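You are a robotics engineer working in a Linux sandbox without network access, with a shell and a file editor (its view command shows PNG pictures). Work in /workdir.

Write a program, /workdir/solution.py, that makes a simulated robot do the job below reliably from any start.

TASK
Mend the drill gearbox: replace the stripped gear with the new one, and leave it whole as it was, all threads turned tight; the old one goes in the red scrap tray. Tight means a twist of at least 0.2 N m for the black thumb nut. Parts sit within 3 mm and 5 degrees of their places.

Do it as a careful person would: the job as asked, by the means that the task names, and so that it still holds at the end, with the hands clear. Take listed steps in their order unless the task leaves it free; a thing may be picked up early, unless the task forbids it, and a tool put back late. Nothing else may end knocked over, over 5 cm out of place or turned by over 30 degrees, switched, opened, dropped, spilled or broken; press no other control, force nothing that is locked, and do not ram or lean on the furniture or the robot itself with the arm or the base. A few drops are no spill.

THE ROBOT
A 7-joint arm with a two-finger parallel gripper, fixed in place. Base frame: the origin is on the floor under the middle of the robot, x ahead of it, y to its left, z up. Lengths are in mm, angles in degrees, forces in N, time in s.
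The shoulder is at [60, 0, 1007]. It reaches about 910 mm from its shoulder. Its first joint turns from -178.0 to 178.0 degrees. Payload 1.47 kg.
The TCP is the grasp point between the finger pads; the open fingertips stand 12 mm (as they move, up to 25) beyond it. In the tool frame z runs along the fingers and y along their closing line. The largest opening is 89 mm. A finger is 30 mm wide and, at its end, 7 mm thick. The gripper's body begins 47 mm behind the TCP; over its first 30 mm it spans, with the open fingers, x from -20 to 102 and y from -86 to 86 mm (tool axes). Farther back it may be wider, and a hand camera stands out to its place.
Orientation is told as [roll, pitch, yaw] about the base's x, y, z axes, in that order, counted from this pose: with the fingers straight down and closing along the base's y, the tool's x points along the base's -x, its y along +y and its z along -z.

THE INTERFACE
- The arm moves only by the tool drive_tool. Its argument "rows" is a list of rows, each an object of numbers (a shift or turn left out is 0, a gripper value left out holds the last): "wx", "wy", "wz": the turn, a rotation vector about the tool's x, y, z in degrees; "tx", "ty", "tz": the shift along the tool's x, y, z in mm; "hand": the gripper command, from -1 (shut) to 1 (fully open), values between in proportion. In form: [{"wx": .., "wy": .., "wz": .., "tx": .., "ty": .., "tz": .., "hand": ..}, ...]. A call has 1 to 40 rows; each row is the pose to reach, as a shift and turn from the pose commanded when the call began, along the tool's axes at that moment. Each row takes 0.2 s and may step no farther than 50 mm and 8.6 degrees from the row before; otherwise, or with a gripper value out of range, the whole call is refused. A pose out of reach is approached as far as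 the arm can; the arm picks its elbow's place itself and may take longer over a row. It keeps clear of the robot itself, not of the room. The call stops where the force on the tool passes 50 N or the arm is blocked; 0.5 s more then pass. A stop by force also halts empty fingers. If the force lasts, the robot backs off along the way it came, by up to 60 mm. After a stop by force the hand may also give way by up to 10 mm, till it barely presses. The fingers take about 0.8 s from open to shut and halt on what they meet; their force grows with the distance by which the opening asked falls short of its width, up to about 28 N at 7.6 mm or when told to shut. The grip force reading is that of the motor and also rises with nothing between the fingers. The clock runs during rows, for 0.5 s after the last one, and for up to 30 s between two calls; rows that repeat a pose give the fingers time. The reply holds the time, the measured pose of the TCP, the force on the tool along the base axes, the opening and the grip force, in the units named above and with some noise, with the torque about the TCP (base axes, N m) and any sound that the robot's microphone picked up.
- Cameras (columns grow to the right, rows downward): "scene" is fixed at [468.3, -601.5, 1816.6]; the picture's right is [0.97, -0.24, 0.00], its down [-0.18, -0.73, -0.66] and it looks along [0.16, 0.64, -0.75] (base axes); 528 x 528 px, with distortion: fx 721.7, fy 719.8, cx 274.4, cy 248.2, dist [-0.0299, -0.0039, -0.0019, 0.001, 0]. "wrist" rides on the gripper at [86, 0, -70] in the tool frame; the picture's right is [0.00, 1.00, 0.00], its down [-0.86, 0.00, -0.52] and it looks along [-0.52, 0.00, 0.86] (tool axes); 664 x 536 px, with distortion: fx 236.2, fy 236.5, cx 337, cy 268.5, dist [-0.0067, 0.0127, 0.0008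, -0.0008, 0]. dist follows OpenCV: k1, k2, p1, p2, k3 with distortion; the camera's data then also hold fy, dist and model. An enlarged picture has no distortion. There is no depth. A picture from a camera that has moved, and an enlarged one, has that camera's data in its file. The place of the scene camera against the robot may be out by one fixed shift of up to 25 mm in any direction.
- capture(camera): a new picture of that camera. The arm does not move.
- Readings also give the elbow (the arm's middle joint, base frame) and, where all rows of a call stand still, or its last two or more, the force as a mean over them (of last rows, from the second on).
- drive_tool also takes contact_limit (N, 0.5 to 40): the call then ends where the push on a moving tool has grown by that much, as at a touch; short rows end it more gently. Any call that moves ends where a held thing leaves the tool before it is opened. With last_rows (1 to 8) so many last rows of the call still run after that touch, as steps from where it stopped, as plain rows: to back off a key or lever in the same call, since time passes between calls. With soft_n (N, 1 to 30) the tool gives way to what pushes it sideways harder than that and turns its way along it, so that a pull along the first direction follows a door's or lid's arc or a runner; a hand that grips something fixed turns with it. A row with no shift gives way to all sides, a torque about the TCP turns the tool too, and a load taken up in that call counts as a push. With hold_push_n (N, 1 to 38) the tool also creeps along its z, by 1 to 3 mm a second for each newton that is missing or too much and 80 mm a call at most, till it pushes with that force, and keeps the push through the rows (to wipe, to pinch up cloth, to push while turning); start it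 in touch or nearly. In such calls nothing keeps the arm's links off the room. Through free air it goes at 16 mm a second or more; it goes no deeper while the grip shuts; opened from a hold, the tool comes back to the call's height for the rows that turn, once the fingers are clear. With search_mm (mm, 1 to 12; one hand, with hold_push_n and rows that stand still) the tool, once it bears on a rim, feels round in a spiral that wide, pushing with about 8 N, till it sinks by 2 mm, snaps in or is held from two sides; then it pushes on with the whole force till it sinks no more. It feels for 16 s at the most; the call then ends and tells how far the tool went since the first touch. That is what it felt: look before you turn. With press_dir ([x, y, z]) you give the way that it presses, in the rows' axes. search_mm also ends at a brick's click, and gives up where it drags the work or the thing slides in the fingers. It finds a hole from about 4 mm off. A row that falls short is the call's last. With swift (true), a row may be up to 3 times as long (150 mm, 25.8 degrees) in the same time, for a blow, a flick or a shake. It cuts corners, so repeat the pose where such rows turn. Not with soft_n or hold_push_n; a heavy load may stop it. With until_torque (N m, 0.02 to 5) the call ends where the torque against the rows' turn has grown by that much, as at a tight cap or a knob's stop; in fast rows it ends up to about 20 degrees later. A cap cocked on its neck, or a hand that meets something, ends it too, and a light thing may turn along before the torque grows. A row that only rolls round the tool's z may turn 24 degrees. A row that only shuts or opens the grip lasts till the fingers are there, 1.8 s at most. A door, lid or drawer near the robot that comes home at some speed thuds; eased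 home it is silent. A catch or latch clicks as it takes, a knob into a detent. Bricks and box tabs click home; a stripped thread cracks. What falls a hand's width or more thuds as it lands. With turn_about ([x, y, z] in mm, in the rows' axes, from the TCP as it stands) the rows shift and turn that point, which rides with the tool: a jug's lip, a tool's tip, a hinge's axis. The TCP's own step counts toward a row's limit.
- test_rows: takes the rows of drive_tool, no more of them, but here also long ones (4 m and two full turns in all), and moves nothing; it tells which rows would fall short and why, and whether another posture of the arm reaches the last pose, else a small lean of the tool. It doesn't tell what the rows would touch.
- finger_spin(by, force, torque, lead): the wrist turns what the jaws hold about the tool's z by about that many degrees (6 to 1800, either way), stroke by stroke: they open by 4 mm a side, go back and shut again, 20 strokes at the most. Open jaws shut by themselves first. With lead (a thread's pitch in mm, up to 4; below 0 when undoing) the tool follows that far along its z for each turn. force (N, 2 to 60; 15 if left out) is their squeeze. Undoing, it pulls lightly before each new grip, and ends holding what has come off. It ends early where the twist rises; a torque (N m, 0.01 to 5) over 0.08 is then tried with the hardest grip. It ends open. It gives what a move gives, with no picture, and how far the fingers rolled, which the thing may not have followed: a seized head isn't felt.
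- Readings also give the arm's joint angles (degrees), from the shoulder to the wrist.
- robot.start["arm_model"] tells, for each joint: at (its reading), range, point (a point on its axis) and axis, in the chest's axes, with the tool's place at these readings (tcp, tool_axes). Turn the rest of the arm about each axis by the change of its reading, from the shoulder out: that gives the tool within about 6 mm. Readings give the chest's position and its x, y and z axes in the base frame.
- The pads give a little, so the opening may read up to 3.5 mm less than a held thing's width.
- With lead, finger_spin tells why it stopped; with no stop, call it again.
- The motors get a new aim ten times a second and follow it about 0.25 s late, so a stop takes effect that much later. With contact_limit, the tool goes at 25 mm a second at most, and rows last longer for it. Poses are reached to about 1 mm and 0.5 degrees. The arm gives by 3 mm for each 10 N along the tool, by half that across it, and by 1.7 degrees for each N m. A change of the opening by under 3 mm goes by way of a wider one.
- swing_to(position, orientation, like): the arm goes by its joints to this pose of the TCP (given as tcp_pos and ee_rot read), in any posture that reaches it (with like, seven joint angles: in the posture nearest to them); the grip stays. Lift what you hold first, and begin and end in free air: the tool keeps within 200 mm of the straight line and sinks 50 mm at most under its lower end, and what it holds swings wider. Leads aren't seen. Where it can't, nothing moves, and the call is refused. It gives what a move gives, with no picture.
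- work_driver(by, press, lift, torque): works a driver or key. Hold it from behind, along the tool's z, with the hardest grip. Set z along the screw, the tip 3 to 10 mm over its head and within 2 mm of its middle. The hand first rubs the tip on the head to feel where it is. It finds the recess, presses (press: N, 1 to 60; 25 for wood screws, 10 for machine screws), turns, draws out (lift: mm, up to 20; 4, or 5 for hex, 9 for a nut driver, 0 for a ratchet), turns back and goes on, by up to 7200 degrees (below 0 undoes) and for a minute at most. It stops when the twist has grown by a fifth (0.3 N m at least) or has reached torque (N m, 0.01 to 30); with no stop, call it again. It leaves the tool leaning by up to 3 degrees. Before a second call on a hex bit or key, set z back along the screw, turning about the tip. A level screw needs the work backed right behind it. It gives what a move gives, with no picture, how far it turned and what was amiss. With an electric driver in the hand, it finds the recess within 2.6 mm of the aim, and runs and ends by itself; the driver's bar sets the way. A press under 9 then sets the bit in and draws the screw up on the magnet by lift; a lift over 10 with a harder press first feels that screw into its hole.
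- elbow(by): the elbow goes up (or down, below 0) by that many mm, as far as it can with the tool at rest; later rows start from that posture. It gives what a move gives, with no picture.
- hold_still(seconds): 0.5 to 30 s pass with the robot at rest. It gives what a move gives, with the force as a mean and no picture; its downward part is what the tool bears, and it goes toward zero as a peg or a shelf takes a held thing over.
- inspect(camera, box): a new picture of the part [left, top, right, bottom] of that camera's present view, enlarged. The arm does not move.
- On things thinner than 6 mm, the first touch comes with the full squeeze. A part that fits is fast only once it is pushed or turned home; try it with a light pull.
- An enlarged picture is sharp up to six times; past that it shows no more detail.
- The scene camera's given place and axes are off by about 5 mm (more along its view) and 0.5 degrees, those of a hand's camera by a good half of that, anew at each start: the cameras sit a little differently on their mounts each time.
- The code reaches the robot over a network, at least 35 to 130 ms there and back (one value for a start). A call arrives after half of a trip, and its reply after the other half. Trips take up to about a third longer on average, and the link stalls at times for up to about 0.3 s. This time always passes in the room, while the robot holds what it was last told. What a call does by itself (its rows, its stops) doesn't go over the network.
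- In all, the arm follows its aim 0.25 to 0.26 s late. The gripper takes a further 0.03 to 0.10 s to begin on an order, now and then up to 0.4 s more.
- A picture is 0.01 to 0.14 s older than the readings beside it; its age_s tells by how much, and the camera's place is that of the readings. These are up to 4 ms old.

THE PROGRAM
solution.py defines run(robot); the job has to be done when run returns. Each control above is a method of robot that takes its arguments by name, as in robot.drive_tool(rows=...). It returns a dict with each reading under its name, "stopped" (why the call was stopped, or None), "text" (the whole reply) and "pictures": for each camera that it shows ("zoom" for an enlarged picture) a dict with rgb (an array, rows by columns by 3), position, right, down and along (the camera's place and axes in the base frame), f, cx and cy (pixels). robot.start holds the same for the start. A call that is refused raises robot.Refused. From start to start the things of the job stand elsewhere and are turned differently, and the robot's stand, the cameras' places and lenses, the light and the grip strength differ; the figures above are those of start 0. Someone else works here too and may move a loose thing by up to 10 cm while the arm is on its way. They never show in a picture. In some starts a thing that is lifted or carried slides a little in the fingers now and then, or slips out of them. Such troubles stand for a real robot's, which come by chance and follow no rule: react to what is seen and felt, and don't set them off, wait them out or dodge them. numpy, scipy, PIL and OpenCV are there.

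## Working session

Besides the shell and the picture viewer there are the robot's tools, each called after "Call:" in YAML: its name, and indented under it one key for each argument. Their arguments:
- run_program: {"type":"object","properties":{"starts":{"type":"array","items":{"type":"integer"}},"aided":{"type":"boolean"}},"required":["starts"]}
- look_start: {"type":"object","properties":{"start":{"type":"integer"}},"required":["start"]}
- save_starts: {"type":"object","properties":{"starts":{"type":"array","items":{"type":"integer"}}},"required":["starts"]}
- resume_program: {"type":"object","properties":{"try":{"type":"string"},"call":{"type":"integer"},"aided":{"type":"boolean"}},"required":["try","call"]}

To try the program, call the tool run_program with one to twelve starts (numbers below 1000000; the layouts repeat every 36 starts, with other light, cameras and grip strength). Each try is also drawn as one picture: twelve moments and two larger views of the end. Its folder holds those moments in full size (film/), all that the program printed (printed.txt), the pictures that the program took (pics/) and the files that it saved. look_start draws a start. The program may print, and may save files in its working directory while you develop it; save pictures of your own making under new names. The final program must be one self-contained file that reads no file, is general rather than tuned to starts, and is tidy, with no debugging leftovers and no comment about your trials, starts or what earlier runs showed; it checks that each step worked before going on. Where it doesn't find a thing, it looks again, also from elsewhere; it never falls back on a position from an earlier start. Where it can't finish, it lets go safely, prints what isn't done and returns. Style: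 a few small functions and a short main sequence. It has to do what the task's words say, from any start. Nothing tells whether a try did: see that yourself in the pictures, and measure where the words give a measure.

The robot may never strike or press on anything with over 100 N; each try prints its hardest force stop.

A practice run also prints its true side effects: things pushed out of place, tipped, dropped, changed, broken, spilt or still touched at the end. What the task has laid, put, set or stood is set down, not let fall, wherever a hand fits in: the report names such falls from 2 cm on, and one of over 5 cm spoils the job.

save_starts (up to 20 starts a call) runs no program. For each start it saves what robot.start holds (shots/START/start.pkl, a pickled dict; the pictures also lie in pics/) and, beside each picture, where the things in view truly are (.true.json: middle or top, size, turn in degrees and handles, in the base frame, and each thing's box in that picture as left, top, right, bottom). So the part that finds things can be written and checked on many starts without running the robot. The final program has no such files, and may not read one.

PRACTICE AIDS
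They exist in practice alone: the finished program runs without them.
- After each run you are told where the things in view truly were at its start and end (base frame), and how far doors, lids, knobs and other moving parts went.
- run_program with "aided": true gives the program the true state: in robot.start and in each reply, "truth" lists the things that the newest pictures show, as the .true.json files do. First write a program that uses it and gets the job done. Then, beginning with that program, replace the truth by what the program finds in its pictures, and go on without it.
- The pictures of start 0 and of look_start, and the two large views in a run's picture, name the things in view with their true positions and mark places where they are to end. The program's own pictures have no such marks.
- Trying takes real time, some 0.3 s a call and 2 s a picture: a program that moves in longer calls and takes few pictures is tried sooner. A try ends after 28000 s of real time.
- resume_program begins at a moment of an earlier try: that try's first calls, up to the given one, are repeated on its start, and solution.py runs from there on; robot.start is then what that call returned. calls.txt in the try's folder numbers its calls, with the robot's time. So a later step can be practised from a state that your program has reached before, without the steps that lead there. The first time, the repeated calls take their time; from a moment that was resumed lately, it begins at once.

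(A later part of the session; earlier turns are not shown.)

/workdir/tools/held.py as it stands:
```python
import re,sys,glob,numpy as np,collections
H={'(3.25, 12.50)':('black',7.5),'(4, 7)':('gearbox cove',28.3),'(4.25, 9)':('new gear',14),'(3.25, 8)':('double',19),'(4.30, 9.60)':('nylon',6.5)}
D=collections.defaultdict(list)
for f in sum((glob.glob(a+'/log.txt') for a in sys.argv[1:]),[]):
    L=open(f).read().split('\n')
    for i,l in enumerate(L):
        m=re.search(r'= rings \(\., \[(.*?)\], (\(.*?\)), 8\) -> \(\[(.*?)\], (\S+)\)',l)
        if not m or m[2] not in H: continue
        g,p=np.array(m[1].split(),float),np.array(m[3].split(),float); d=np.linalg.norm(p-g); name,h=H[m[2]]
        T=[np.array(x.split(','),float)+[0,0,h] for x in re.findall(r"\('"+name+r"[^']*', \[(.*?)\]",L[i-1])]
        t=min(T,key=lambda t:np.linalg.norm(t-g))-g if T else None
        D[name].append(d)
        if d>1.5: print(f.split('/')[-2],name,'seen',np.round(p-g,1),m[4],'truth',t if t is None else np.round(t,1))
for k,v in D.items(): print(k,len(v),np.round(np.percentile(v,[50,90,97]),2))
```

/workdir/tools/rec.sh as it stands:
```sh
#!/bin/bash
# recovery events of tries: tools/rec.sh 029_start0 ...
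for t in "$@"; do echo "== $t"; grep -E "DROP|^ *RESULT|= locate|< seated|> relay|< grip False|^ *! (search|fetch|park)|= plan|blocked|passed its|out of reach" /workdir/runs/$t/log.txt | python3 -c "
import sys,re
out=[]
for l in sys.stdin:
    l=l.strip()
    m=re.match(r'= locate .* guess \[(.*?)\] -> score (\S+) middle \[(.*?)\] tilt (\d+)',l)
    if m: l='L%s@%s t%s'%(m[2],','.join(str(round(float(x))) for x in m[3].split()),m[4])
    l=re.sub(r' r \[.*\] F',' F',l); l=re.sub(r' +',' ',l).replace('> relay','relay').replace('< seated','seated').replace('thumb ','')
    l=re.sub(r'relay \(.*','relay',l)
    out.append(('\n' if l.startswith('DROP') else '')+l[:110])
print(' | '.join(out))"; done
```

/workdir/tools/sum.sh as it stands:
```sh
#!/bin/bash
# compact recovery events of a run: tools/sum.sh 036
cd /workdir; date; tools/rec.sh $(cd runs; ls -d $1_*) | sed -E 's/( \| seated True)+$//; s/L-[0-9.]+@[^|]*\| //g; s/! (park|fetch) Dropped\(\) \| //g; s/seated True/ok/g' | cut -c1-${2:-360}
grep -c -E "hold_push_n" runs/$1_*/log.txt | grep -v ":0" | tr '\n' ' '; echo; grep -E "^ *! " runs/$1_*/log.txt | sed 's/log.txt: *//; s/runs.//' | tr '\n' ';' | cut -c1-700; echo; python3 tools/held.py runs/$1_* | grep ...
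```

```bash
cd /workdir; ls; ls runs | tail -20; tools/sum.sh 043 | head -150
```

```text
build.sh
data
dev
pics
runs
shots
solution.py
src
src_v1
src_v2
src_v3
start0
tools
v
view
037_start112
037_start113
037_start114
037_start115
037_start116
037_start117
037_start118
037_start18
043_start108
043_start111
043_start144
043_start151
043_start18
043_start181
043_start188
043_start190
043_start194
043_start196
043_start229
043_start235
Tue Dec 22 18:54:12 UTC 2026
== 043_start108
L0.74@606,314,753 t2 | ok | ok | seated False | L0.92@654,316,747 t1 | ok | L0.37@600,150,768 t3 | L0.38@576,167,767 t1 | ok | ok | relay
== 043_start111
L0.75@733,17,754 t3 | ! park Dropped()
== 043_start144
L0.74@606,314,752 t2
== 043_start151
L0.78@593,-493,753 t2 | relay
== 043_start18
L0.76@652,90,752 t1
== 043_start181
L0.79@853,98,756 t2 | ok | relay | ok | L0.31@603,63,759 t3 | L-0.09@723,152,835 t147
== 043_start188
L0.76@450,-9,753 t3 | seated False | ! search Stuck('the cover was not found') | ! fetch Stuck('the cover was not found')
== 043_start190
L0.79@644,-194,753 t2 | ok | ok | seated False | L0.33@583,-161,759 t3 | L-0.10@562,-297,833 t163
== 043_start194
L0.75@708,-54,753 t2
== 043_start196
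L0.75@718,33,754 t1 | ok | ok | ok | L0.37@695,-65,769 t8
== 043_start229
L0.80@319,637,753 t2 | ok | ok | ok | L0.37@221,456,767 t1
== 043_start235
L0.78@623,-108,754 t2
runs/043_start111/log.txt:1 runs/043_start18/log.txt:1 runs/043_start181/log.txt:1 runs/043_start190/log.txt:2 runs/043_start194/log.txt:1 runs/043_start196/log.txt:2 runs/043_start235/log.txt:2 
043_start108/! insert Dropped();043_start111/! lower Dropped();043_start111/! park Dropped();043_start181/! lower Dropped();043_start181/! park Dropped();043_start188/! lower Dropped();043_start188/! park Dropped();043_start188/! search Stuck('the cover was not found');043_start188/! fetch Stuck('the cover was not found');043_start188/! remove Stuck('the cover was not found');043_start188/! open_gearbox Stuck('the cover was not found');043_start190/! take_out Dropped();043_start190/! insert Dropped();

043_start108 black seen [ 2.4 -2.4  0. ] 0.77 truth [ 0.4 -0.7  2.6]
043_start18 gearbox cove seen [-0.6  4.1  0. ] 0.87 truth [-0.3 -0.  -2.5]
043_start181 new gear seen [-0.3  6.9  0. ] 0.65 truth [-0.4 -0.1 -7.7]
043_start181 double seen [-0.4  8.4  0. ] 0.37 truth [ 0.1 -0.4 -9.3]
043_start190 gearbox cove seen [-1.  -4.3  0. ] 0.82 truth [-0.1  0.8 -3.3]
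```

```bash
cd /workdir; wc -l src/*; cat src/a_view.py src/b_arm.py
```

```text
  137 src/a_view.py
  179 src/b_arm.py
   73 src/c_part.py
  110 src/c_pose.py
  249 src/d_bench.py
  408 src/e_job.py
 1156 total
from contextlib import suppress
from dataclasses import dataclass
from functools import cached_property
from itertools import product

import cv2
import numpy as np
from scipy.optimize import least_squares, minimize
from scipy.spatial.transform import Rotation

BENCH = 740.0
STUD = 61.0
NUT_TOP = 142.5
COVER_TOP = 145.8


def unit(degrees):
    return np.array([np.cos(np.radians(degrees)), np.sin(np.radians(degrees))])


def bearing(vector):
    return np.degrees(np.arctan2(vector[1], vector[0]))


def wrap(degrees, period=360.0):
    return (degrees + period / 2) % period - period / 2


def turn_by(vector):
    return Rotation.from_rotvec(vector, degrees=True).as_matrix()


def grid(half, step):
    """Offsets (x, y) of a square grid round its middle."""
    ticks = np.arange(-round(half / step), round(half / step) + 1) * step
    return np.stack(np.meshgrid(ticks, ticks, indexing='ij'), -1)


def disc(radius, step):
    return np.hypot(*grid(radius, step).T) < radius + step / 3


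def spread(image, kernel):
    return cv2.filter2D(np.float32(image), -1, np.float32(kernel), borderType=cv2.BORDER_CONSTANT)


def share(image, region):
    """The share of the region that the image covers, for the region laid on every cell."""
    return spread(image, region / region.sum())


def peak(score):
    return np.unravel_index(np.argmax(score), score.shape)


class View:
    """A picture with its camera; mount is the camera's shift and turn from its given place."""

    def __init__(self, picture, mount=np.zeros(6)):
        self.picture = picture
        self.rgb = np.float32(picture['rgb'])
        axes = np.column_stack([picture['right'], picture['down'], picture['along']])
        self.position = picture['position'] + axes @ mount[:3]
        self.axes = axes @ turn_by(mount[3:])

    def pixels(self, points):
        picture = self.picture
        x, y, z = np.moveaxis((points - self.position) @ self.axes, -1, 0)
        x, y = x / np.maximum(z, 1), y / np.maximum(z, 1)
        k1, k2, p1, p2, k3 = picture.get('dist', np.zeros(5))
        r2 = np.minimum(x * x + y * y, 4)
        gain = 1 + r2 * (k1 + r2 * (k2 + r2 * k3))
        u = x * gain + 2 * p1 * x * y + p2 * (r2 + 2 * x * x)
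        v = y * gain + 2 * p2 * x * y + p1 * (r2 + 2 * y * y)
        return np.stack([picture['cx'] + picture['f'] * u, picture['cy'] + picture.get('fy', picture['f']) * v], -1)

    def flat(self, image, places, z):
        """The image as it falls on the places (x, y) of a level plane."""
        points = np.concatenate([places, np.full(places.shape[:-1], z)[..., None]], -1)
        return cv2.remap(np.float32(image), np.float32(self.pixels(points)), None, cv2.INTER_LINEAR)

    @cached_property
    def colours(self):
        """Masks of the colours that matter, with the green mat as the standard of light; glare has no colour cast."""
        rgb = cv2.GaussianBlur(self.rgb, (0, 0), 0.6) + 2
        r, g, b = np.moveaxis(rgb, -1, 0)
        greenish = (g * g > 1.3 * r * b) & (g > 1.02 * np.maximum(r, b))
        standard = np.median(rgb[greenish], 0) if greenish.mean() > 0.01 else np.full(3, 120.0)
        r, g, b = np.moveaxis(rgb / np.where(g[..., None] > 240, standard[1], standard / [0.78, 1, 0.78]), -1, 0)
        mat = (g > 1.13 * r) & (g > 1.13 * b) & (g < 1.7 * r) & (g > 0.2)
        plain = ~mat & (np.maximum(r, b) < 1.25 * np.minimum(r, b)) & (g < 1.25 * r) & (r < 1.25 * g)
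        warm = ~mat & (r > 0.95 * g) & (r < 1.9 * g) & (g > 1.2 * b)
        return dict(mat=mat, dark=plain & (g < 1.1), pale=plain & (g > 0.7), red=(r > 1.5 * g) & (b > 0.7 * g),
                    warm=warm, brass=warm & ((b < 0.45 * g) | (r < 1.25 * g)), dull=~mat & ~warm & (g < 1.3))


def ring_map(view, places, z, radii):
    """For each place of a square grid, the share of these level circles round it that shows as an edge."""
    step = places[1, 0, 0] - places[0, 0, 0]
    image = cv2.GaussianBlur(view.flat(np.sqrt(view.rgb + 4), places, z), (0, 0), 1.2)
    gx, gy = np.gradient(image, axis=(0, 1))
    edges = ((gx + 1j * gy) ** 2).sum(-1) / ((gx * gx + gy * gy).sum(-1) + 0.01)
    around = grid(max(radii) + 4 * step, step) @ [1, 1j]
    rings = [np.exp(-0.5 * ((abs(around) - radius) / step) ** 2) for radius in radii]
    kernel = sum(ring / ring.sum() for ring in rings) * np.exp(2j * np.angle(around)) / len(radii)
    return spread(edges.real, kernel.real) + spread(edges.imag, kernel.imag)


def find_rings(view, guess, radii, reach):
    """The middle of level, concentric circles within reach of the guess, and how well they show (0 to 1)."""
    offsets = grid(max(radii) + reach + 1, 0.2)
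    score = ring_map(view, guess[:2] + offsets, guess[2], radii)
    i, j = peak(np.where(np.abs(offsets).max(-1) <= reach, score, -1))
    weights = np.maximum(score[i - 3:i + 4, j - 3:j + 4] - 0.85 * abs(score[i, j]), 0)[..., None] + 1e-9
    middle = (offsets[i - 3:i + 4, j - 3:j + 4] * weights).sum((0, 1)) / weights.sum()
    return guess + np.r_[middle, 0], score[i, j]


def spot_gearbox(view, near, half, step):
    """The best match for two dark nuts beside a grey cover over a wooden base: score, place, long axis."""
    places, masks = near + grid(half, step), view.colours
    rims = ring_map(view, near + grid(half, step / 3), BENCH + NUT_TOP, [12.5])
    dull = view.flat(masks['dull'], places, BENCH + NUT_TOP)
    nuts = cv2.dilate(rims, np.ones((5, 5)))[::3, ::3].clip(0) * share(dull, disc(9, step))
    grey = view.flat(masks['pale'], places, BENCH + 128)
    wood, mat = view.flat(masks['warm'], places, BENCH + 10), view.flat(masks['mat'], places, BENCH)
    offsets, best = grid(130, step), (0, near, 0)
    for axis in np.arange(0, 180, step):
        along, across = offsets @ unit(axis), np.abs(offsets @ unit(axis + 90))
        base = (np.abs(along) < 95) & (across < 40)
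        score = (np.minimum(*(share(nuts, np.hypot(along - side, across) < step) for side in (STUD, -STUD)))
                 * share(grey, np.hypot(np.maximum(np.abs(along) - 12, 0), across) < 34)
                 * np.minimum(share(wood, base) / 0.25, 1)
                 * np.minimum(share(mat, (np.abs(along) < 125) & (across < 100) & ~base) / 0.25, 1))
        if score.max() > best[0]:
            best = score.max(), places[peak(score)], axis
    return best


SHOULDER = np.array([60.0, 0.0, 1007.0])
UP = np.array([0.0, 0.0, 1.0])
HALF_TURN = np.diag([-1.0, 1.0, -1.0])
CAMERA = dict(position=[86, 0, -70], right=[0, 1, 0], down=[-0.856, 0, -0.517], along=[-0.517, 0, 0.856])


class Stuck(Exception):
    """The job can't go on."""


class Dropped(Exception):
    """The held part is no longer between the fingers."""


def azimuth(place):
    return bearing((place[..., :2] - SHOULDER[:2]).T)


def tool_axes(heading, tilt=(0, 0)):
    """The axes of the upright tool with its camera toward the heading, tilted by a level rotation vector."""
    return turn_by([*tilt, 0]) @ turn_by([0, 0, heading]) @ np.diag([1.0, -1.0, -1.0])


def pitched(heading, pitch):
    """The tool's axes with the camera's side raised by the pitch."""
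    return tool_axes(heading, pitch * unit(heading - 90))


def in_reach(position, axes):
    offset = position - SHOULDER
    along, across = offset @ axes[:, 2], np.linalg.norm(np.cross(offset, axes[:, 2]), axis=-1)
    return np.abs(np.hypot(along - 246.7, across - 76) - 457) < 187


def comfortable(position, axes):
    """Whether the arm, elbow up, reaches the pose with its wrist neither straight nor near the end of its roll."""
    forearm = position - SHOULDER
    for _ in range(4):
        side = forearm @ axes * [1, 1, 0]
        wrist = position - SHOULDER - (76 * side / np.linalg.norm(side, axis=-1, keepdims=True) + 246.7 * UP) @ axes.T
        span = np.linalg.norm(wrist, axis=-1)
        slope = np.arcsin(wrist[..., 2] / span) - np.arccos((span / 702 + 49 / span).clip(0, 1)) - 0.22
        forearm = np.stack([*(np.cos(slope) * unit(bearing(wrist.T))), np.sin(slope)], -1)
    forearm = (forearm @ axes).T
    return in_reach(position, axes) & (forearm[2] < 0.985) & (np.abs(bearing(forearm)) < 142)


def pose_at(position, heading, pitch):
    """Position, heading and tilt, with the tool leaning toward the robot as far as the reach needs it."""
    tilts = pitch * unit(heading - 90) + np.outer(range(45), unit(azimuth(position) - 90))
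    return np.r_[position, heading, tilts[np.argmax([in_reach(position, tool_axes(heading, tilt)) for tilt in tilts])]]


class Arm:
    """Moves in base coordinates. It keeps the commanded pose beside the measured position and axes."""

    def __init__(self, robot):
        self.robot, self.mount, self.pitch, self.adrift = robot, np.zeros(6), 0, True
        self.holding = 0  # the width of the held part
        self.settle()
        self.accept()

    @property
    def aim(self):
        return self.pose[:3]

    @property
    def heading(self):
        return self.pose[3]

    def read(self, reply):
        self.position, self.width, self.joints = np.array(reply['tcp_pos']), reply['width'], reply['joint angles']
        self.axes = Rotation.from_euler('xyz', reply['ee_rot'], degrees=True).as_matrix() @ HALF_TURN
        self.adrift |= 'out of reach' in reply['text']
        return reply['stopped']

    def settle(self):
        self.read(self.robot.hold_still(seconds=0.5))

    def measured_pose(self):
        tilt = np.cross(-UP, self.axes[:, 2])
        tilt *= np.degrees(np.arccos(-self.axes[2, 2].clip(-1, 1))) / (np.linalg.norm(tilt) + 1e-9)
        by_joint = azimuth(self.position) - self.joints[6]
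        return np.r_[self.position, by_joint + wrap(bearing(turn_by(-tilt) @ self.axes[:, 0]) - by_joint), tilt[:2]]

    def accept(self):
        """Take the measured pose for the commanded one, which holds only roughly till the next swing."""
        self.pose, self.adrift = self.measured_pose(), True

    def swing(self, pose, joints):
        orientation = Rotation.from_matrix(tool_axes(pose[3], pose[4:]) @ HALF_TURN).as_euler('xyz', degrees=True)
        self.read(self.robot.swing_to(position=pose[:3].tolist(), orientation=orientation.tolist(), like=joints))
        self.pose, self.adrift = pose, False

    def face(self, place):
        """Swing to a high pose toward the place, elbow up and wrist in the middle of its range."""
        self.move(np.r_[self.aim[:2], max(self.aim[2], BENCH + 285)], pitch=0)
        heading = float(azimuth(place))
        self.swing(np.r_[SHOULDER[:2] + 450 * unit(heading), BENCH + 350, heading, 0, 0], [heading, 0, 0, 90, 0, 90, 0])

    def rows(self, poses):
        axes = tool_axes(self.heading, self.pose[4:])
        turns = Rotation.from_matrix([axes.T @ tool_axes(pose[3], pose[4:]) for pose in poses]).as_rotvec(degrees=True)
        return [dict(zip(('tx', 'ty', 'tz', 'wx', 'wy', 'wz'), row)) for row in np.c_[(poses[:, :3] - self.aim) @ axes, turns].tolist()]

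    def move(self, position, heading=None, pitch=None, step=40, **options):
        """Go in a straight line. Returns why it stopped, or None."""
        self.pitch = self.pitch if pitch is None else pitch
        start, end = self.pose, pose_at(position, self.heading if heading is None else heading, self.pitch)
        way = end - start
        count = int(max(np.linalg.norm(way[:3]) / step, np.linalg.norm(way[3:] * [1, 1.5, 1.5]) / 7.5)) + 1
        for leg in np.array_split(np.linspace(start, end, count + 1)[1:], -(-count // 22)):
            stopped = self.read(self.robot.drive_tool(rows=self.rows(leg), **options))
            if not stopped:
                self.pose = leg[-1]
            elif "row's line" in stopped:
                self.pose = start + way * ((self.position - start[:3]) @ way[:3] / (way[:3] @ way[:3] + 1e-9))
            else:
                self.accept()
            lost = 'left the tool' in (stopped or '')
            self.check_grip(lost)
            if stopped:
                return self.move(position, heading, pitch, step, **options) if lost else stopped

    def check_grip(self, lost=False):
        """If the part has gone, open the fingers, which may have shut on its shaft."""
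        if self.holding and (lost or self.width < self.holding - 5):
            self.fingers(self.holding + 12)
            raise Dropped

    def feel(self):
        """Push down lightly and feel round till the held part sinks. False if it doesn't."""
        stopped = self.read(self.robot.drive_tool(rows=[dict(tz=0)] * 3, hold_push_n=8, search_mm=3))
        self.accept()
        return bool(stopped)

    def finger_row(self, opening):
        self.holding = 0
        return dict(hand=float(min(2 * opening / 89 - 1, 1)))

    def fingers(self, opening):
        self.read(self.robot.drive_tool(rows=[self.finger_row(opening)]))

    def roll(self, opening, heading, rise=0.0, **options):
        """Set the fingers, then roll quickly about the tool's axis to the heading."""
        turn, rows = heading - self.heading, [self.finger_row(opening)]
        for part in np.linspace(0, 1, int(abs(turn) / 24.01) + 2)[1:]:
            rows.append(dict(wz=float(-turn * part), tz=float(-rise * part)))
        stopped = self.read(self.robot.drive_tool(rows=rows, **options))
        part = np.clip((self.measured_pose()[3] - self.heading) / (turn + 1e-9), 0, 1) if stopped else 1
        self.pose = self.pose + np.r_[0, 0, rise, turn, 0, 0] * part
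        self.adrift |= bool(stopped)
        return stopped

    def twist(self, width, heading, rise, **options):
        """Shut the fingers on a part of that width and roll with it."""
        stopped = self.roll(0, heading, rise, **options)
        self.holding = width
        self.check_grip()
        return stopped

    def look(self, point=None, radius=None):
        """A picture from the hand at rest; enlarged to the given radius round a point, if there is one."""
        self.settle()
        camera = {key: self.axes @ value for key, value in CAMERA.items()}
        camera['position'] += self.position
        if point is None:
            picture = self.robot.capture(camera='wrist')['pictures']['wrist']
        else:
            lens = self.robot.start['pictures']['wrist']
            size = np.array(lens['rgb'].shape[1::-1])
            half = lens['f'] * radius / ((point - camera['position']) @ camera['along'])
            half = size * np.clip(half / size[1], 1 / 12, 1 / 2)
            middle = np.clip(View(dict(lens, **camera), self.mount).pixels(point), half, size - half)
            box = [int(edge) for edge in np.r_[middle - half, middle + half]]
            picture = self.robot.inspect(camera='wrist', box=box)['pictures']['zoom']
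        return View(dict(picture, position=camera['position']), self.mount)
```

```bash
cd /workdir; cat src/c_part.py src/c_pose.py src/d_bench.py
```

```text
def stadium(radius, stretch, step):
    """Evenly spaced points round a level circle that is stretched along x, back to the first one."""
    ring = unit(np.arange(1, 362, 2))
    ring = radius * ring + [[stretch], [0]] * np.sign(ring)
    run = np.r_[0, np.cumsum(np.hypot(*np.diff(ring)))]
    stops = np.linspace(0, run[-1], max(int(run[-1] / step), 8) + 1)
    return np.column_stack([np.interp(stops, run, ring[0]), np.interp(stops, run, ring[1]), 0 * stops])


@dataclass(eq=False)
class Part:
    """Sizes in mm. A part's place is the middle of its top face."""
    name: str
    colour: str
    rings: tuple            # radii of the circles on the top face
    drums: tuple            # its body: radius, stretch, and depth of the top and of the foot of each piece
    width: float            # between the fingers
    opening: float          # of the fingers on their way to it
    grip: float             # height of the TCP over the top face
    entry: float            # height over its seat at which it meets the shaft or stud
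    match: float            # the score that its model reaches in a clear view
    seat: np.ndarray = None
    place: np.ndarray = None
    axes: np.ndarray = None
    held: tuple = None      # its place and axes in the tool's frame

    def __post_init__(self):
        self.height = max(foot for *_, foot in self.drums)
        self.radius = max(radius + stretch for radius, stretch, *_ in self.drums)
        self.round = not any(stretch for _, stretch, *_ in self.drums)

    def lies(self, place, axes):
        """Note a pose that was seen; of the two that look the same, the one nearer to the last."""
        if len(self.drums) == 1 and axes[2, 2] < 0:
            place, axes = place - axes[:, 2] * self.height, axes * [1, -1, -1]
        if self.round:
            axes = turn_by([0, 0, bearing(axes[:, 2])]) @ turn_by([0, np.degrees(np.arccos(axes[2, 2].clip(-1, 1))), 0])
        self.place, self.axes = place, axes if axes[:, 1] @ self.axes[:, 1] > 0 else axes * [-1, -1, 1]

    def sight(self, view, guess, reach):
        """The upright part's place near the guess, and how well it shows; glare can hide the ring on the cover's knob."""
        place, score = find_rings(view, guess, self.rings, reach)
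        if score < 0.6 and not self.round:
            rim, clearness = find_rings(view, guess, [10.5], reach)
            return (place, score) if score > clearness - 0.3 else (rim, clearness - 0.3)
        return place, score

    def faces(self, place, axes):
        """For each drum, points on its top and foot."""
        return [place + np.vstack([stadium(radius * scale, stretch, 8) - depth * UP for depth in depths for scale in (1, 0.6, 0.2)]) @ axes.T
                for radius, stretch, *depths in self.drums]


def thumb_nut():
    return Part('thumb nut', 'dark', (3.25, 12.5), ((12.7, 0, 0, 9.5), (6.7, 0, 9.5, 15)), 25.5, 36, 11.5, 14, 0.65)


def gear(name, colour):
    return Part(name, colour, (4.25, 9), ((9, 0, 0, 18), (25, 0, 18, 28)), 17.7, 30, 9.5, 45, 0.75)


def double_gear():
    return Part('double gear', 'dark', (3.25, 8), ((8, 0, 0, 18), (19.3, 0, 18, 26), (9, 0, 26, 38)), 15.5, 28, 9.5, 46, 0.4)


def nylon_bush():
    return Part('bush', 'pale', (4.3, 9.6), ((9.5, 0, 0, 13),), 18.9, 30, 13.5, 17, 0.85)


def gearbox_cover():
    return Part('cover', 'pale', (4, 7), ((11, 0, 0, 18), (35, 15, 18, 56), (11, 62, 18.5, 24)), 70, 89, -20, 36, 0.37)


class Matcher:
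    """Compares a part's edges and colour with one view, at a scale of so many mm to a pixel."""

    def __init__(self, part, view, place, step):
        self.part, self.view, self.step = part, view, step
        self.scale = min((place - view.position) @ view.axes[:, 2] / view.picture['f'] / step, 1)
        shrink = dict(dsize=None, fx=self.scale, fy=self.scale, interpolation=cv2.INTER_AREA)
        mat = view.colours['mat']
        shadowless = np.where(mat[..., None], (view.rgb[mat].sum(0) + 1) / (mat.sum() + 1), view.rgb)
        gy, gx = np.gradient(cv2.GaussianBlur(cv2.resize(np.sqrt(shadowless + 4), **shrink), (0, 0), 1), axis=(0, 1))
        edges = ((gx + 1j * gy) ** 2).sum(-1) / ((gx * gx + gy * gy).sum(-1) + 0.1)
        colour = cv2.resize(np.float32(view.colours[part.colour]), **shrink)
        self.features = np.float32(np.dstack([edges.real, edges.imag, colour - 1, np.ones_like(colour)]))
        loops = [stadium(radius, stretch, 2 * step) - depth * UP for radius, stretch, *depths in part.drums for depth in depths]
        loops += [stadium(part.rings[0], 0, 2 * step) - depth * UP for depth in (0, part.height)]
        self.rims = np.vstack([np.stack([loop[:-1], loop[1:]], 1) for loop in loops])
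        self.core = np.vstack([stadium(0.75 * radius, stretch, 5 * step) - (top + foot) / 2 * UP for radius, stretch, top, foot in part.drums])

    def pixels(self, points):
        return (self.view.pixels(points) + 0.5) * self.scale - 0.5

    def visible_edges(self, eye):
        """Short pieces of the rims and flanks that an eye at this place in the part's frame sees."""
        pieces = [self.rims]
        for (radius, stretch, top, foot), side in product(self.part.drums, (90, -90)):
            out = unit(bearing(eye) + side)
            line = np.r_[radius * out + [stretch * np.sign(out[0]), 0], 0] - np.outer(np.linspace(top, foot, 5), UP)
            pieces.append(np.stack([line[:-1], line[1:]], 1))
        pieces = np.vstack(pieces)
        toward = eye / np.linalg.norm(eye) * self.part.radius
        x, y, z = (pieces.mean(1) + np.geomspace(0.06, 2, 10)[:, None, None] * toward).T
        hidden = [(np.hypot(np.maximum(np.abs(x) - stretch, 0), y) < radius - 0.4) & (top < -z) & (-z < foot)
                  for radius, stretch, top, foot in self.part.drums]
        return pieces[~np.any(hidden, (0, 2))]

    def marks(self, place, axes):
        """The pixels that tell of the part in that pose, and the weights of the features there."""
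        ends = self.pixels(place + self.visible_edges((self.view.position - place) @ axes) @ axes.T)
        run = (ends[:, 1] - ends[:, 0]) @ [1, 1j] * self.step / (10 * self.part.radius)
        edges = -run * run / (abs(run) + 1e-9)
        weights = np.vstack([np.c_[edges.real, edges.imag, 0 * abs(run), -0.2 * abs(run)], np.full((len(self.core), 4), [0, 0, 0.3 / len(self.core), 0])])
        return np.vstack([ends.mean(1), self.pixels(place + self.core @ axes.T)]), weights

    def score(self, place, axes):
        pixels, weights = self.marks(place, axes)
        return (cv2.remap(self.features, np.float32(pixels[None]), None, cv2.INTER_LINEAR)[0] * weights).sum()

    def score_map(self, place, axes):
        """The score for the part shifted so that its place falls on each pixel."""
        pixels, weights = self.marks(place, axes)
        offsets = np.rint(pixels - self.pixels(place)).astype(int)
        half = np.abs(offsets).max()
        kernel = np.zeros((2 * half + 1, 2 * half + 1, 4))
        np.add.at(kernel, (offsets[:, 1] + half, offsets[:, 0] + half), weights)
        return sum(spread(self.features[..., k], kernel[..., k]) for k in range(3)) + weights[:, 3].sum()


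def attitudes(part):
    """Ways in which the part can be turned, about 13 degrees apart; the cover only with its top up."""
    for tilt in np.arange(0, 181 if part.round else 40, 12):
        for heading in np.linspace(0, 360, int(28 * np.sin(np.radians(tilt))) + 1, endpoint=False):
            for spin in (0,) if part.round else range(0, 180, 12):
                yield turn_by([0, 0, heading]) @ turn_by([0, tilt, 0]) @ turn_by([0, 0, spin])


def agreed(scores):
    """The mean of the views' scores without the worst, as something may stand in its way."""
    return (np.sum(scores, 0) - np.min(scores, 0)) / (len(scores) - 1)


def rough_poses(part, views, guess, possible):
    """The few best, distinct poses on a grid round the guess: middle and axes."""
    step = part.radius / 13
    matchers = [Matcher(part, view, guess, step) for view in views]
    ticks = np.linspace(-1, 1, 41) * (18 + part.radius / 2)
    shifts = np.stack(np.meshgrid(ticks, ticks, ticks[::2]), -1).reshape(len(ticks), -1, 3)
    barred = ~possible(guess + shifts)
    moves, poses, chosen = [m.pixels(guess + shifts) - m.pixels(guess) for m in matchers], [], []
    for axes in attitudes(part):
        place = guess + axes[:, 2] * part.height / 2
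        score = agreed([cv2.remap(m.score_map(place, axes), np.float32(m.pixels(place) + move), None, cv2.INTER_LINEAR)
                        for m, move in zip(matchers, moves)]) - barred
        poses.append((score.max(), guess + shifts[peak(score)], axes))
    for _, middle, axes in sorted(poses, key=lambda pose: -pose[0]):
        if len(chosen) < 6 and all(axes[:, 2] @ other[:, 2] < 0.93 for _, other in chosen):
            chosen.append((middle, axes))
    return chosen


def refine(part, views, middle, axes):
    """The pose nearby that fits the views best: score, place, axes."""
    def posed(change):
        turned = turn_by(change[3:] * 4) @ axes
        return middle + change[:3] * part.radius / 13 + turned[:, 2] * part.height / 2, turned

    change = np.zeros(6)
    for step in (part.radius / 13, part.radius / 24):
        matchers = [Matcher(part, view, middle, step) for view in views]
        fit = minimize(lambda change: -agreed([m.score(*posed(change)) for m in matchers]), change, method='Nelder-Mead',
                       options=dict(initial_simplex=change + np.eye(7, 6) - 0.2, maxfev=150, xatol=0.1, fatol=0.002))
        change = fit.x
    return -fit.fun, *posed(change)


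def locate(part, views, guess, possible):
    """The poses near the guess that fit the views and put the part's middle where it can be: score, place, axes."""
    poses = [refine(part, views, *pose) for pose in rough_poses(part, views, guess, possible)]
    return [(score, place, axes) for score, place, axes in poses if possible(place - axes[:, 2] * part.height / 2)]


TRAVEL = 210.0
CELL = 3.0
PITCHES = np.arange(-30, 46, 5)
TURNS = np.arange(-135, 136, 15)
MARGINS = np.array([0, 3, 6, 9, 12, 18, 24, 36])


def outlines(mask):
    return cv2.findContours(mask, cv2.RETR_EXTERNAL, cv2.CHAIN_APPROX_SIMPLE)[0]


def slab(x0, x1, y0, y1, z, step=12):
    """Points on a level rectangle and on its mirror image across y = 0."""
    x, y = np.meshgrid(np.linspace(x0, x1, int((x1 - x0) / step) + 2), np.linspace(y0, y1, int((y1 - y0) / step) + 2))
    return np.vstack([np.column_stack([x.ravel(), side * y.ravel(), np.full(x.size, z)]) for side in (1, -1)])


def fingertip(opening):
    """How far the fingers stand beyond the TCP."""
    return 24.5 - 12.5 * (opening / 89) ** 2


def hand_outline(width, opening):
    """Points on the underside of the closing fingers, the gripper, its camera and the wrist, in the tool's axes."""
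    gap = opening / 2
    fingers = [(gap + 7, fingertip(width)), (gap + 12, 8), (gap + 22, -14), (gap + 36, -32), (gap * 0.74 + 56, -45)]
    body = [(-38, 38, 54, -47), (-58, -38, 19, -83), (-58, -38, 19, -122), (76, 112, 22, -63), (76, 112, 22, -103)]
    return np.vstack([slab(-15, 15, width / 2, y, z, 7) for y, z in fingers] + [slab(x0, x1, 0, y, z) for x0, x1, y, z in body]
                     + [slab(-65, 65, 0, 65, z, 30) for z in range(-160, -330, -40)])


class Bench:
    """The gearbox's place, and a map round it. u points away from the robot, v along the gearbox to the left."""

    def __init__(self, middle, axis, z=BENCH):
        self.middle, self.z = middle, z
        self.out = azimuth(middle) + wrap(axis + 90 - azimuth(middle), 180)
        self.frame = np.array([unit(self.out), unit(self.out + 90)])
        self.uv = grid(450, CELL)
        self.cells = middle + self.uv @ self.frame
        self.parts, self.gearbox, self.foreign = [], self.bare_gearbox(), np.zeros(self.uv.shape[:2], bool)

    def at(self, u, v, height):
        return np.r_[self.middle + np.array([u, v]) @ self.frame, self.z + height]

    def index(self, points):
        cells = np.rint((points[..., :2] - self.middle) @ self.frame.T / CELL).astype(int) + len(self.uv) // 2
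        return tuple(np.moveaxis(cells.clip(0, len(self.uv) - 1), -1, 0))

    def bare_gearbox(self):
        """The heights of its base, posts, housing, shafts and studs."""
        u, v = np.abs(self.uv).transpose(2, 0, 1)
        bowl = np.hypot(u, np.maximum(v - 15, 0))
        return np.max([12.0 * self.within(43, 98), 72 * self.within(30, 77), 78 * (bowl < 36), 90 * (np.abs(bowl - 33) < 3),
                       90 * (self.within(13, 74) & (bowl > 33)), 131 * (np.hypot(u, v - 17) < 6), 150 * (np.hypot(u, v - STUD) < 6)], 0)

    def near(self, place, radius):
        return np.linalg.norm(self.cells - place[:2], axis=-1) < radius

    def seen(self, views, colour, height, parts=()):
        """Where any of the views shows the colour, or one of the parts, at that height over the bench."""
        found = 0
        for view in views:
            mask = np.uint8(view.colours[colour])
            for part in parts:
                outline = cv2.convexHull(np.int32(view.pixels(np.vstack(part.faces(part.place, part.axes)))))
                cv2.polylines(cv2.fillConvexPoly(mask, outline, 1), [outline], True, 1, 5)
            found |= view.flat(mask, self.cells, self.z + height) > 0.5
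        return np.uint8(found)

    def chart(self, views):
        """Map the free mat, what stands on it, and the instruction sheet that leans back behind the gearbox."""
        parked = [part for part in self.placed() if part.place[2] < self.z + 70]
        clear = np.array([cv2.morphologyEx(self.seen(views, 'mat', height, parked if height else ()), cv2.MORPH_OPEN, np.ones((3, 3)))
                          for height in range(0, 110, 10)])
        clear[0] &= clear[1]
        self.sheet = self.find_sheet(clear[0])
        rim = cv2.convexHull(max(outlines(clear[0]), key=cv2.contourArea))
        inside = cv2.erode(cv2.fillConvexPoly(np.zeros_like(clear[0]), rim, 1), np.ones((5, 5))) & (self.sheet < 0)
        self.standing = np.where(inside, 10 * np.cumprod(1 - clear, 0).sum(0), 45.0)
        self.views, self.mat, self.tray = views, self.standing == 0, self.find_tray(views)
        self.loose = ~self.mat & (self.seen(views, 'red', 4) == 0)
        self.standing[self.within(50, 105) | (self.sheet > -15)] = 0
        if self.tray is not None:
            self.standing[self.near(self.tray, 85) & (self.standing > 25)] = 25

    def within(self, half_u, half_v):
        return (np.abs(self.uv) < [half_u, half_v]).all(-1)

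    def find_sheet(self, clear):
        """The height of the instruction sheet over each cell, from where the clear mat ends; below 0 off the sheet."""
        u, v = self.uv[:, 0, 0], self.uv[0, :, 1]
        edge = np.column_stack([np.where(clear, u[:, None], 0).max(0), v])[np.abs(v) < 170]
        _, angle, foot = max(((np.abs(edge @ unit(angle) - foot) < 4).sum(), angle, foot)
                             for angle in range(-30, 31) for foot in edge @ unit(angle))
        heights = 2 * (self.uv @ unit(angle) - foot + 5)
        hidden = cv2.dilate(cv2.erode(1 - clear, np.uint8(disc(35, CELL))), np.uint8(disc(60, CELL)))
        return np.where(hidden | (heights > 130), heights, -99)

    def find_tray(self, views):
        red = cv2.morphologyEx(self.seen(views, 'red', 12), cv2.MORPH_CLOSE, np.ones((7, 7))) * (self.sheet < 0)
        for (j, i), sides, _ in map(cv2.minAreaRect, outlines(red)):
            if 85 < min(sides) * CELL and max(sides) * CELL < 150:
                return self.cells[round(i), round(j)]

    def stands(self, part):
        """Whether the part stands upright on the mat; if so, its pose is made exactly that."""
        if part.axes[2, 2] < 0.97 or abs(part.place[2] - self.z - part.height) > 3:
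            return False
        part.place, part.axes = np.r_[part.place[:2], self.z + part.height], turn_by([0, 0, bearing(part.axes[:, 0])])
        return True

    def footprint(self, points):
        return cv2.fillConvexPoly(np.zeros(self.uv.shape[:2], np.uint8), cv2.convexHull(np.int32(np.column_stack(self.index(points)[::-1]))), 1)

    def known(self, gripped=None, radius=np.inf):
        """How high the gearbox and its parts stand on each cell, but for the gripped part's drums up to that radius."""
        heights = self.gearbox
        for part in self.placed():
            for drum, points in zip(part.drums, part.faces(part.place, part.axes)):
                if part is not gripped or drum[0] > radius:
                    top = points[points[:, 2].argmax()]
                    below = ((self.cells - top[:2]) @ part.axes[:2, 2] / part.axes[2, 2]).clip(0)
                    heights = np.maximum(heights, self.footprint(points) * (top[2] - below - self.z))
        return heights

    def placed(self):
        return [part for part in self.parts if part.place is not None]

    def taken(self, margin):
        """The cells under the parts whose places are known."""
        cells = sum(self.footprint(np.vstack(part.faces(part.place, part.axes))) for part in self.placed()) + 0 * self.gearbox
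        return cv2.dilate(cells, np.uint8(disc(margin, CELL))) > 0

    def roominess(self, gripped=None, radius=np.inf):
        """A function that tells by how many mm each set of points clears what stands on the bench, or -3."""
        heights = np.max([self.standing * ~self.taken(10), self.known(gripped, radius), self.sheet], 0)
        grown = np.float32(np.dstack([cv2.dilate(heights + margin / 3 * (heights > 0), np.uint8(disc(margin, CELL))) for margin in MARGINS]))
        return lambda points: np.r_[-3, MARGINS][(points[..., 2:] - self.z > grown[self.index(points)]).all(-2).sum(-1)]

    def possibility(self, part):
        """A function that tells whether the part can have its middle at a point, neither sunk in nor afloat."""
        known = self.known()
        low = self.z + np.maximum(cv2.erode(known, np.ones((5, 5))) + 3, part.height / 2 - 4)
        high = self.z + cv2.dilate(known, np.uint8(disc(part.radius, CELL))) + np.hypot(part.radius, part.height / 2) + 8
        return lambda points: (low[self.index(points)] < points[..., 2]) & (points[..., 2] < high[self.index(points)])

    def likely_places(self, part):
        """Where to look for the part, likeliest first: things of its size and colour, and the top of the gearbox."""
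        radii = np.hypot(*grid(part.radius + 15, CELL).T)
        core, ring = radii < min(0.6 * part.radius, 25), (radii > part.radius + 3) & (radii < part.radius + 15)
        loose = self.loose & ~self.foreign & ~self.within(43, 98) & (self.sheet < 0) & ~self.taken(3)
        colour = self.seen(self.views, part.colour, part.height / 3)
        score = share(loose, core) ** 2 * (0.2 + 0.8 * share(colour, core)) * share(~self.loose, ring)
        top = self.known()[self.within(20, 30)].mean().clip(100, 125) + 10
        places = [(0.3 - np.linalg.norm(place - part.seat) / 2000, place)
                  for place in (self.at(0, v, top) for v in ((0, -50, 50) if part.round else (0,)))]
        while score.max() > 0.08 and len(places) < 8:
            places.append((score.max(), np.r_[self.cells[peak(score)], self.z + part.height / 2]))
            score[self.near(places[-1][1], part.radius + 20)] = 0
        return [place for _, place in sorted(places, key=lambda entry: -entry[0])]

    def best_pose(self, positions, headings, pitch, outline, costs=0, gripped=None):
        """Of the tool's positions and headings, the comfortable pair with the most room: room, position, heading."""
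        room = self.roominess(gripped)
        rooms = np.array([room(positions[:, None] + outline @ pitched(heading, pitch).T) for heading in headings])
        turns = np.abs(np.subtract.outer(headings, azimuth(positions)))
        awkward = (turns > 142) | ~np.array([comfortable(positions, pitched(heading, pitch)) for heading in headings])
        k, n = peak(np.minimum(rooms, 24) + 0.01 * rooms - 60 * (rooms < 3) - costs - 0.002 * turns - (40 + 0.2 * turns) * awkward)
        return -3 if awkward[k, n] else rooms[k, n], positions[n], headings[k]

    def free_spot(self, outline, pitch, near):
        """A pose in which the outline just touches the open mat: room, position, heading."""
        spots = self.cells[::4, ::4][self.mat[::4, ::4]]
        spots = spots[np.abs(np.linalg.norm(spots - SHOULDER[:2], axis=1) - 520) < 170]
        positions = np.insert(spots, 2, self.z + 0.1 - (outline @ pitched(0, pitch)[2]).min(), axis=1)
        return self.best_pose(positions, azimuth(self.middle) + TURNS, pitch, outline, 0.04 * np.linalg.norm(spots - near[:2], axis=1))


def best_pitch(part, held, hand):
    """The pitch in which the hand best sets the part down, and how far that is from upright and from touching."""
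    ups = np.insert(unit(90 - PITCHES) * [[1], [-1]], 1, 0, axis=0)
    falls = (np.vstack(part.faces(*held)) @ ups).min(0) - (hand @ ups).min(0) + 1
    flaws = np.degrees(np.arccos((held[1][:, 2] @ ups).clip(-1, 1))) + falls.clip(0)
    return PITCHES[flaws.argmin()], flaws.min()


def holds(part):
    """Ways to close the fingers on the part as it lies: middle, width, heading, and how askew the fingers meet it."""
    axis = part.axes[:, 2]
    for heading in azimuth(part.place) + wrap(bearing(part.axes[:, 1]) - azimuth(part.place) + np.arange(0, 360, 15)):
        x, y, z = np.r_[unit(heading + 90), 0] @ part.axes
        for radius, stretch, top, foot in part.drums:
            yield part.place - axis * (top + foot) / 2, 2 * radius, heading, 2 * np.hypot(x, z) if stretch else abs(z)
        if part.round:
            yield part.place - axis * part.height / 2, part.height, heading, 1.6 * np.hypot(x, y) + 0.1


def plan_grips(part, bench):
    """Grips with room for the hand that let it set the part upright: cost, position, heading, pitch, width."""
    rooms = {}
    for middle, width, heading, askew in holds(part):
        if askew > 0.75:
            continue
        if width not in rooms:
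            rooms[width] = bench.roominess(part, np.inf if width == part.height else width / 2)
        hand = hand_outline(width, min(width + 16, 89))
        for pitch in PITCHES[::3]:
            axes = pitched(heading, pitch)
            if abs(heading - azimuth(middle)) > 142 or not comfortable(middle - 15 * axes[:, 2], axes):
                continue
            for x, depth in product((-12, 0, 12), (1, 5, 9, 15)):
                position = middle - axes @ [x, 0, fingertip(width) - depth]
                room = rooms[width](position + hand @ axes.T)
                if room >= 0:
                    flaw = best_pitch(part, (axes.T @ (part.place - position), axes.T @ part.axes), hand)[1]
                    doubt = 40 * askew + 600 * askew ** 3 + 120 / (room + 3) + 30 / depth + 0.3 * abs(x) + 0.1 * abs(pitch)
                    yield flaw * (0.4 + flaw / 100) + doubt, position, heading, pitch, width


def gearbox_marks(middle, axis, z):
    """The ring on the cover and the two nuts: places and radii."""
    nuts = [(np.r_[middle + side * unit(axis), z + NUT_TOP], thumb_nut().rings) for side in (STUD, -STUD)]
    return [(np.r_[middle, z + COVER_TOP], gearbox_cover().rings)] + nuts


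def calibrate(pictures, bench):
    """Fit the camera's mount and the gearbox's place to close pictures: the mount and the bench, or None."""
    fit = np.r_[np.zeros(6), bench.middle, bench.out + 90, bench.z]
    for reach in (12, 2):
        sightings = []
        for view in (View(picture, fit[:6]) for picture in pictures):
            for k, (place, rings) in enumerate(gearbox_marks(fit[6:8], *fit[8:])):
                found, score = find_rings(view, place, rings, reach)
                if score > 0.5:
                    scale = (found - view.position) @ view.axes[:, 2] / view.picture['f']
                    sightings.append((view.picture, k, view.pixels(found), scale))
        if len(sightings) < 1.8 * len(pictures):
            return None

        def misses(fit):
            marks = gearbox_marks(fit[6:8], *fit[8:])
            return np.concatenate([(View(picture, fit[:6]).pixels(marks[k][0]) - pixel) * scale
                                   for picture, k, pixel, scale in sightings] + [fit[:3] * 0.01, fit[3:6] * 0.1])
        fit = least_squares(misses, fit, loss='soft_l1', f_scale=0.15).x
    if np.median(np.abs(misses(fit))) < 0.3:
        return fit[:6], Bench(fit[6:8], *fit[8:])
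```

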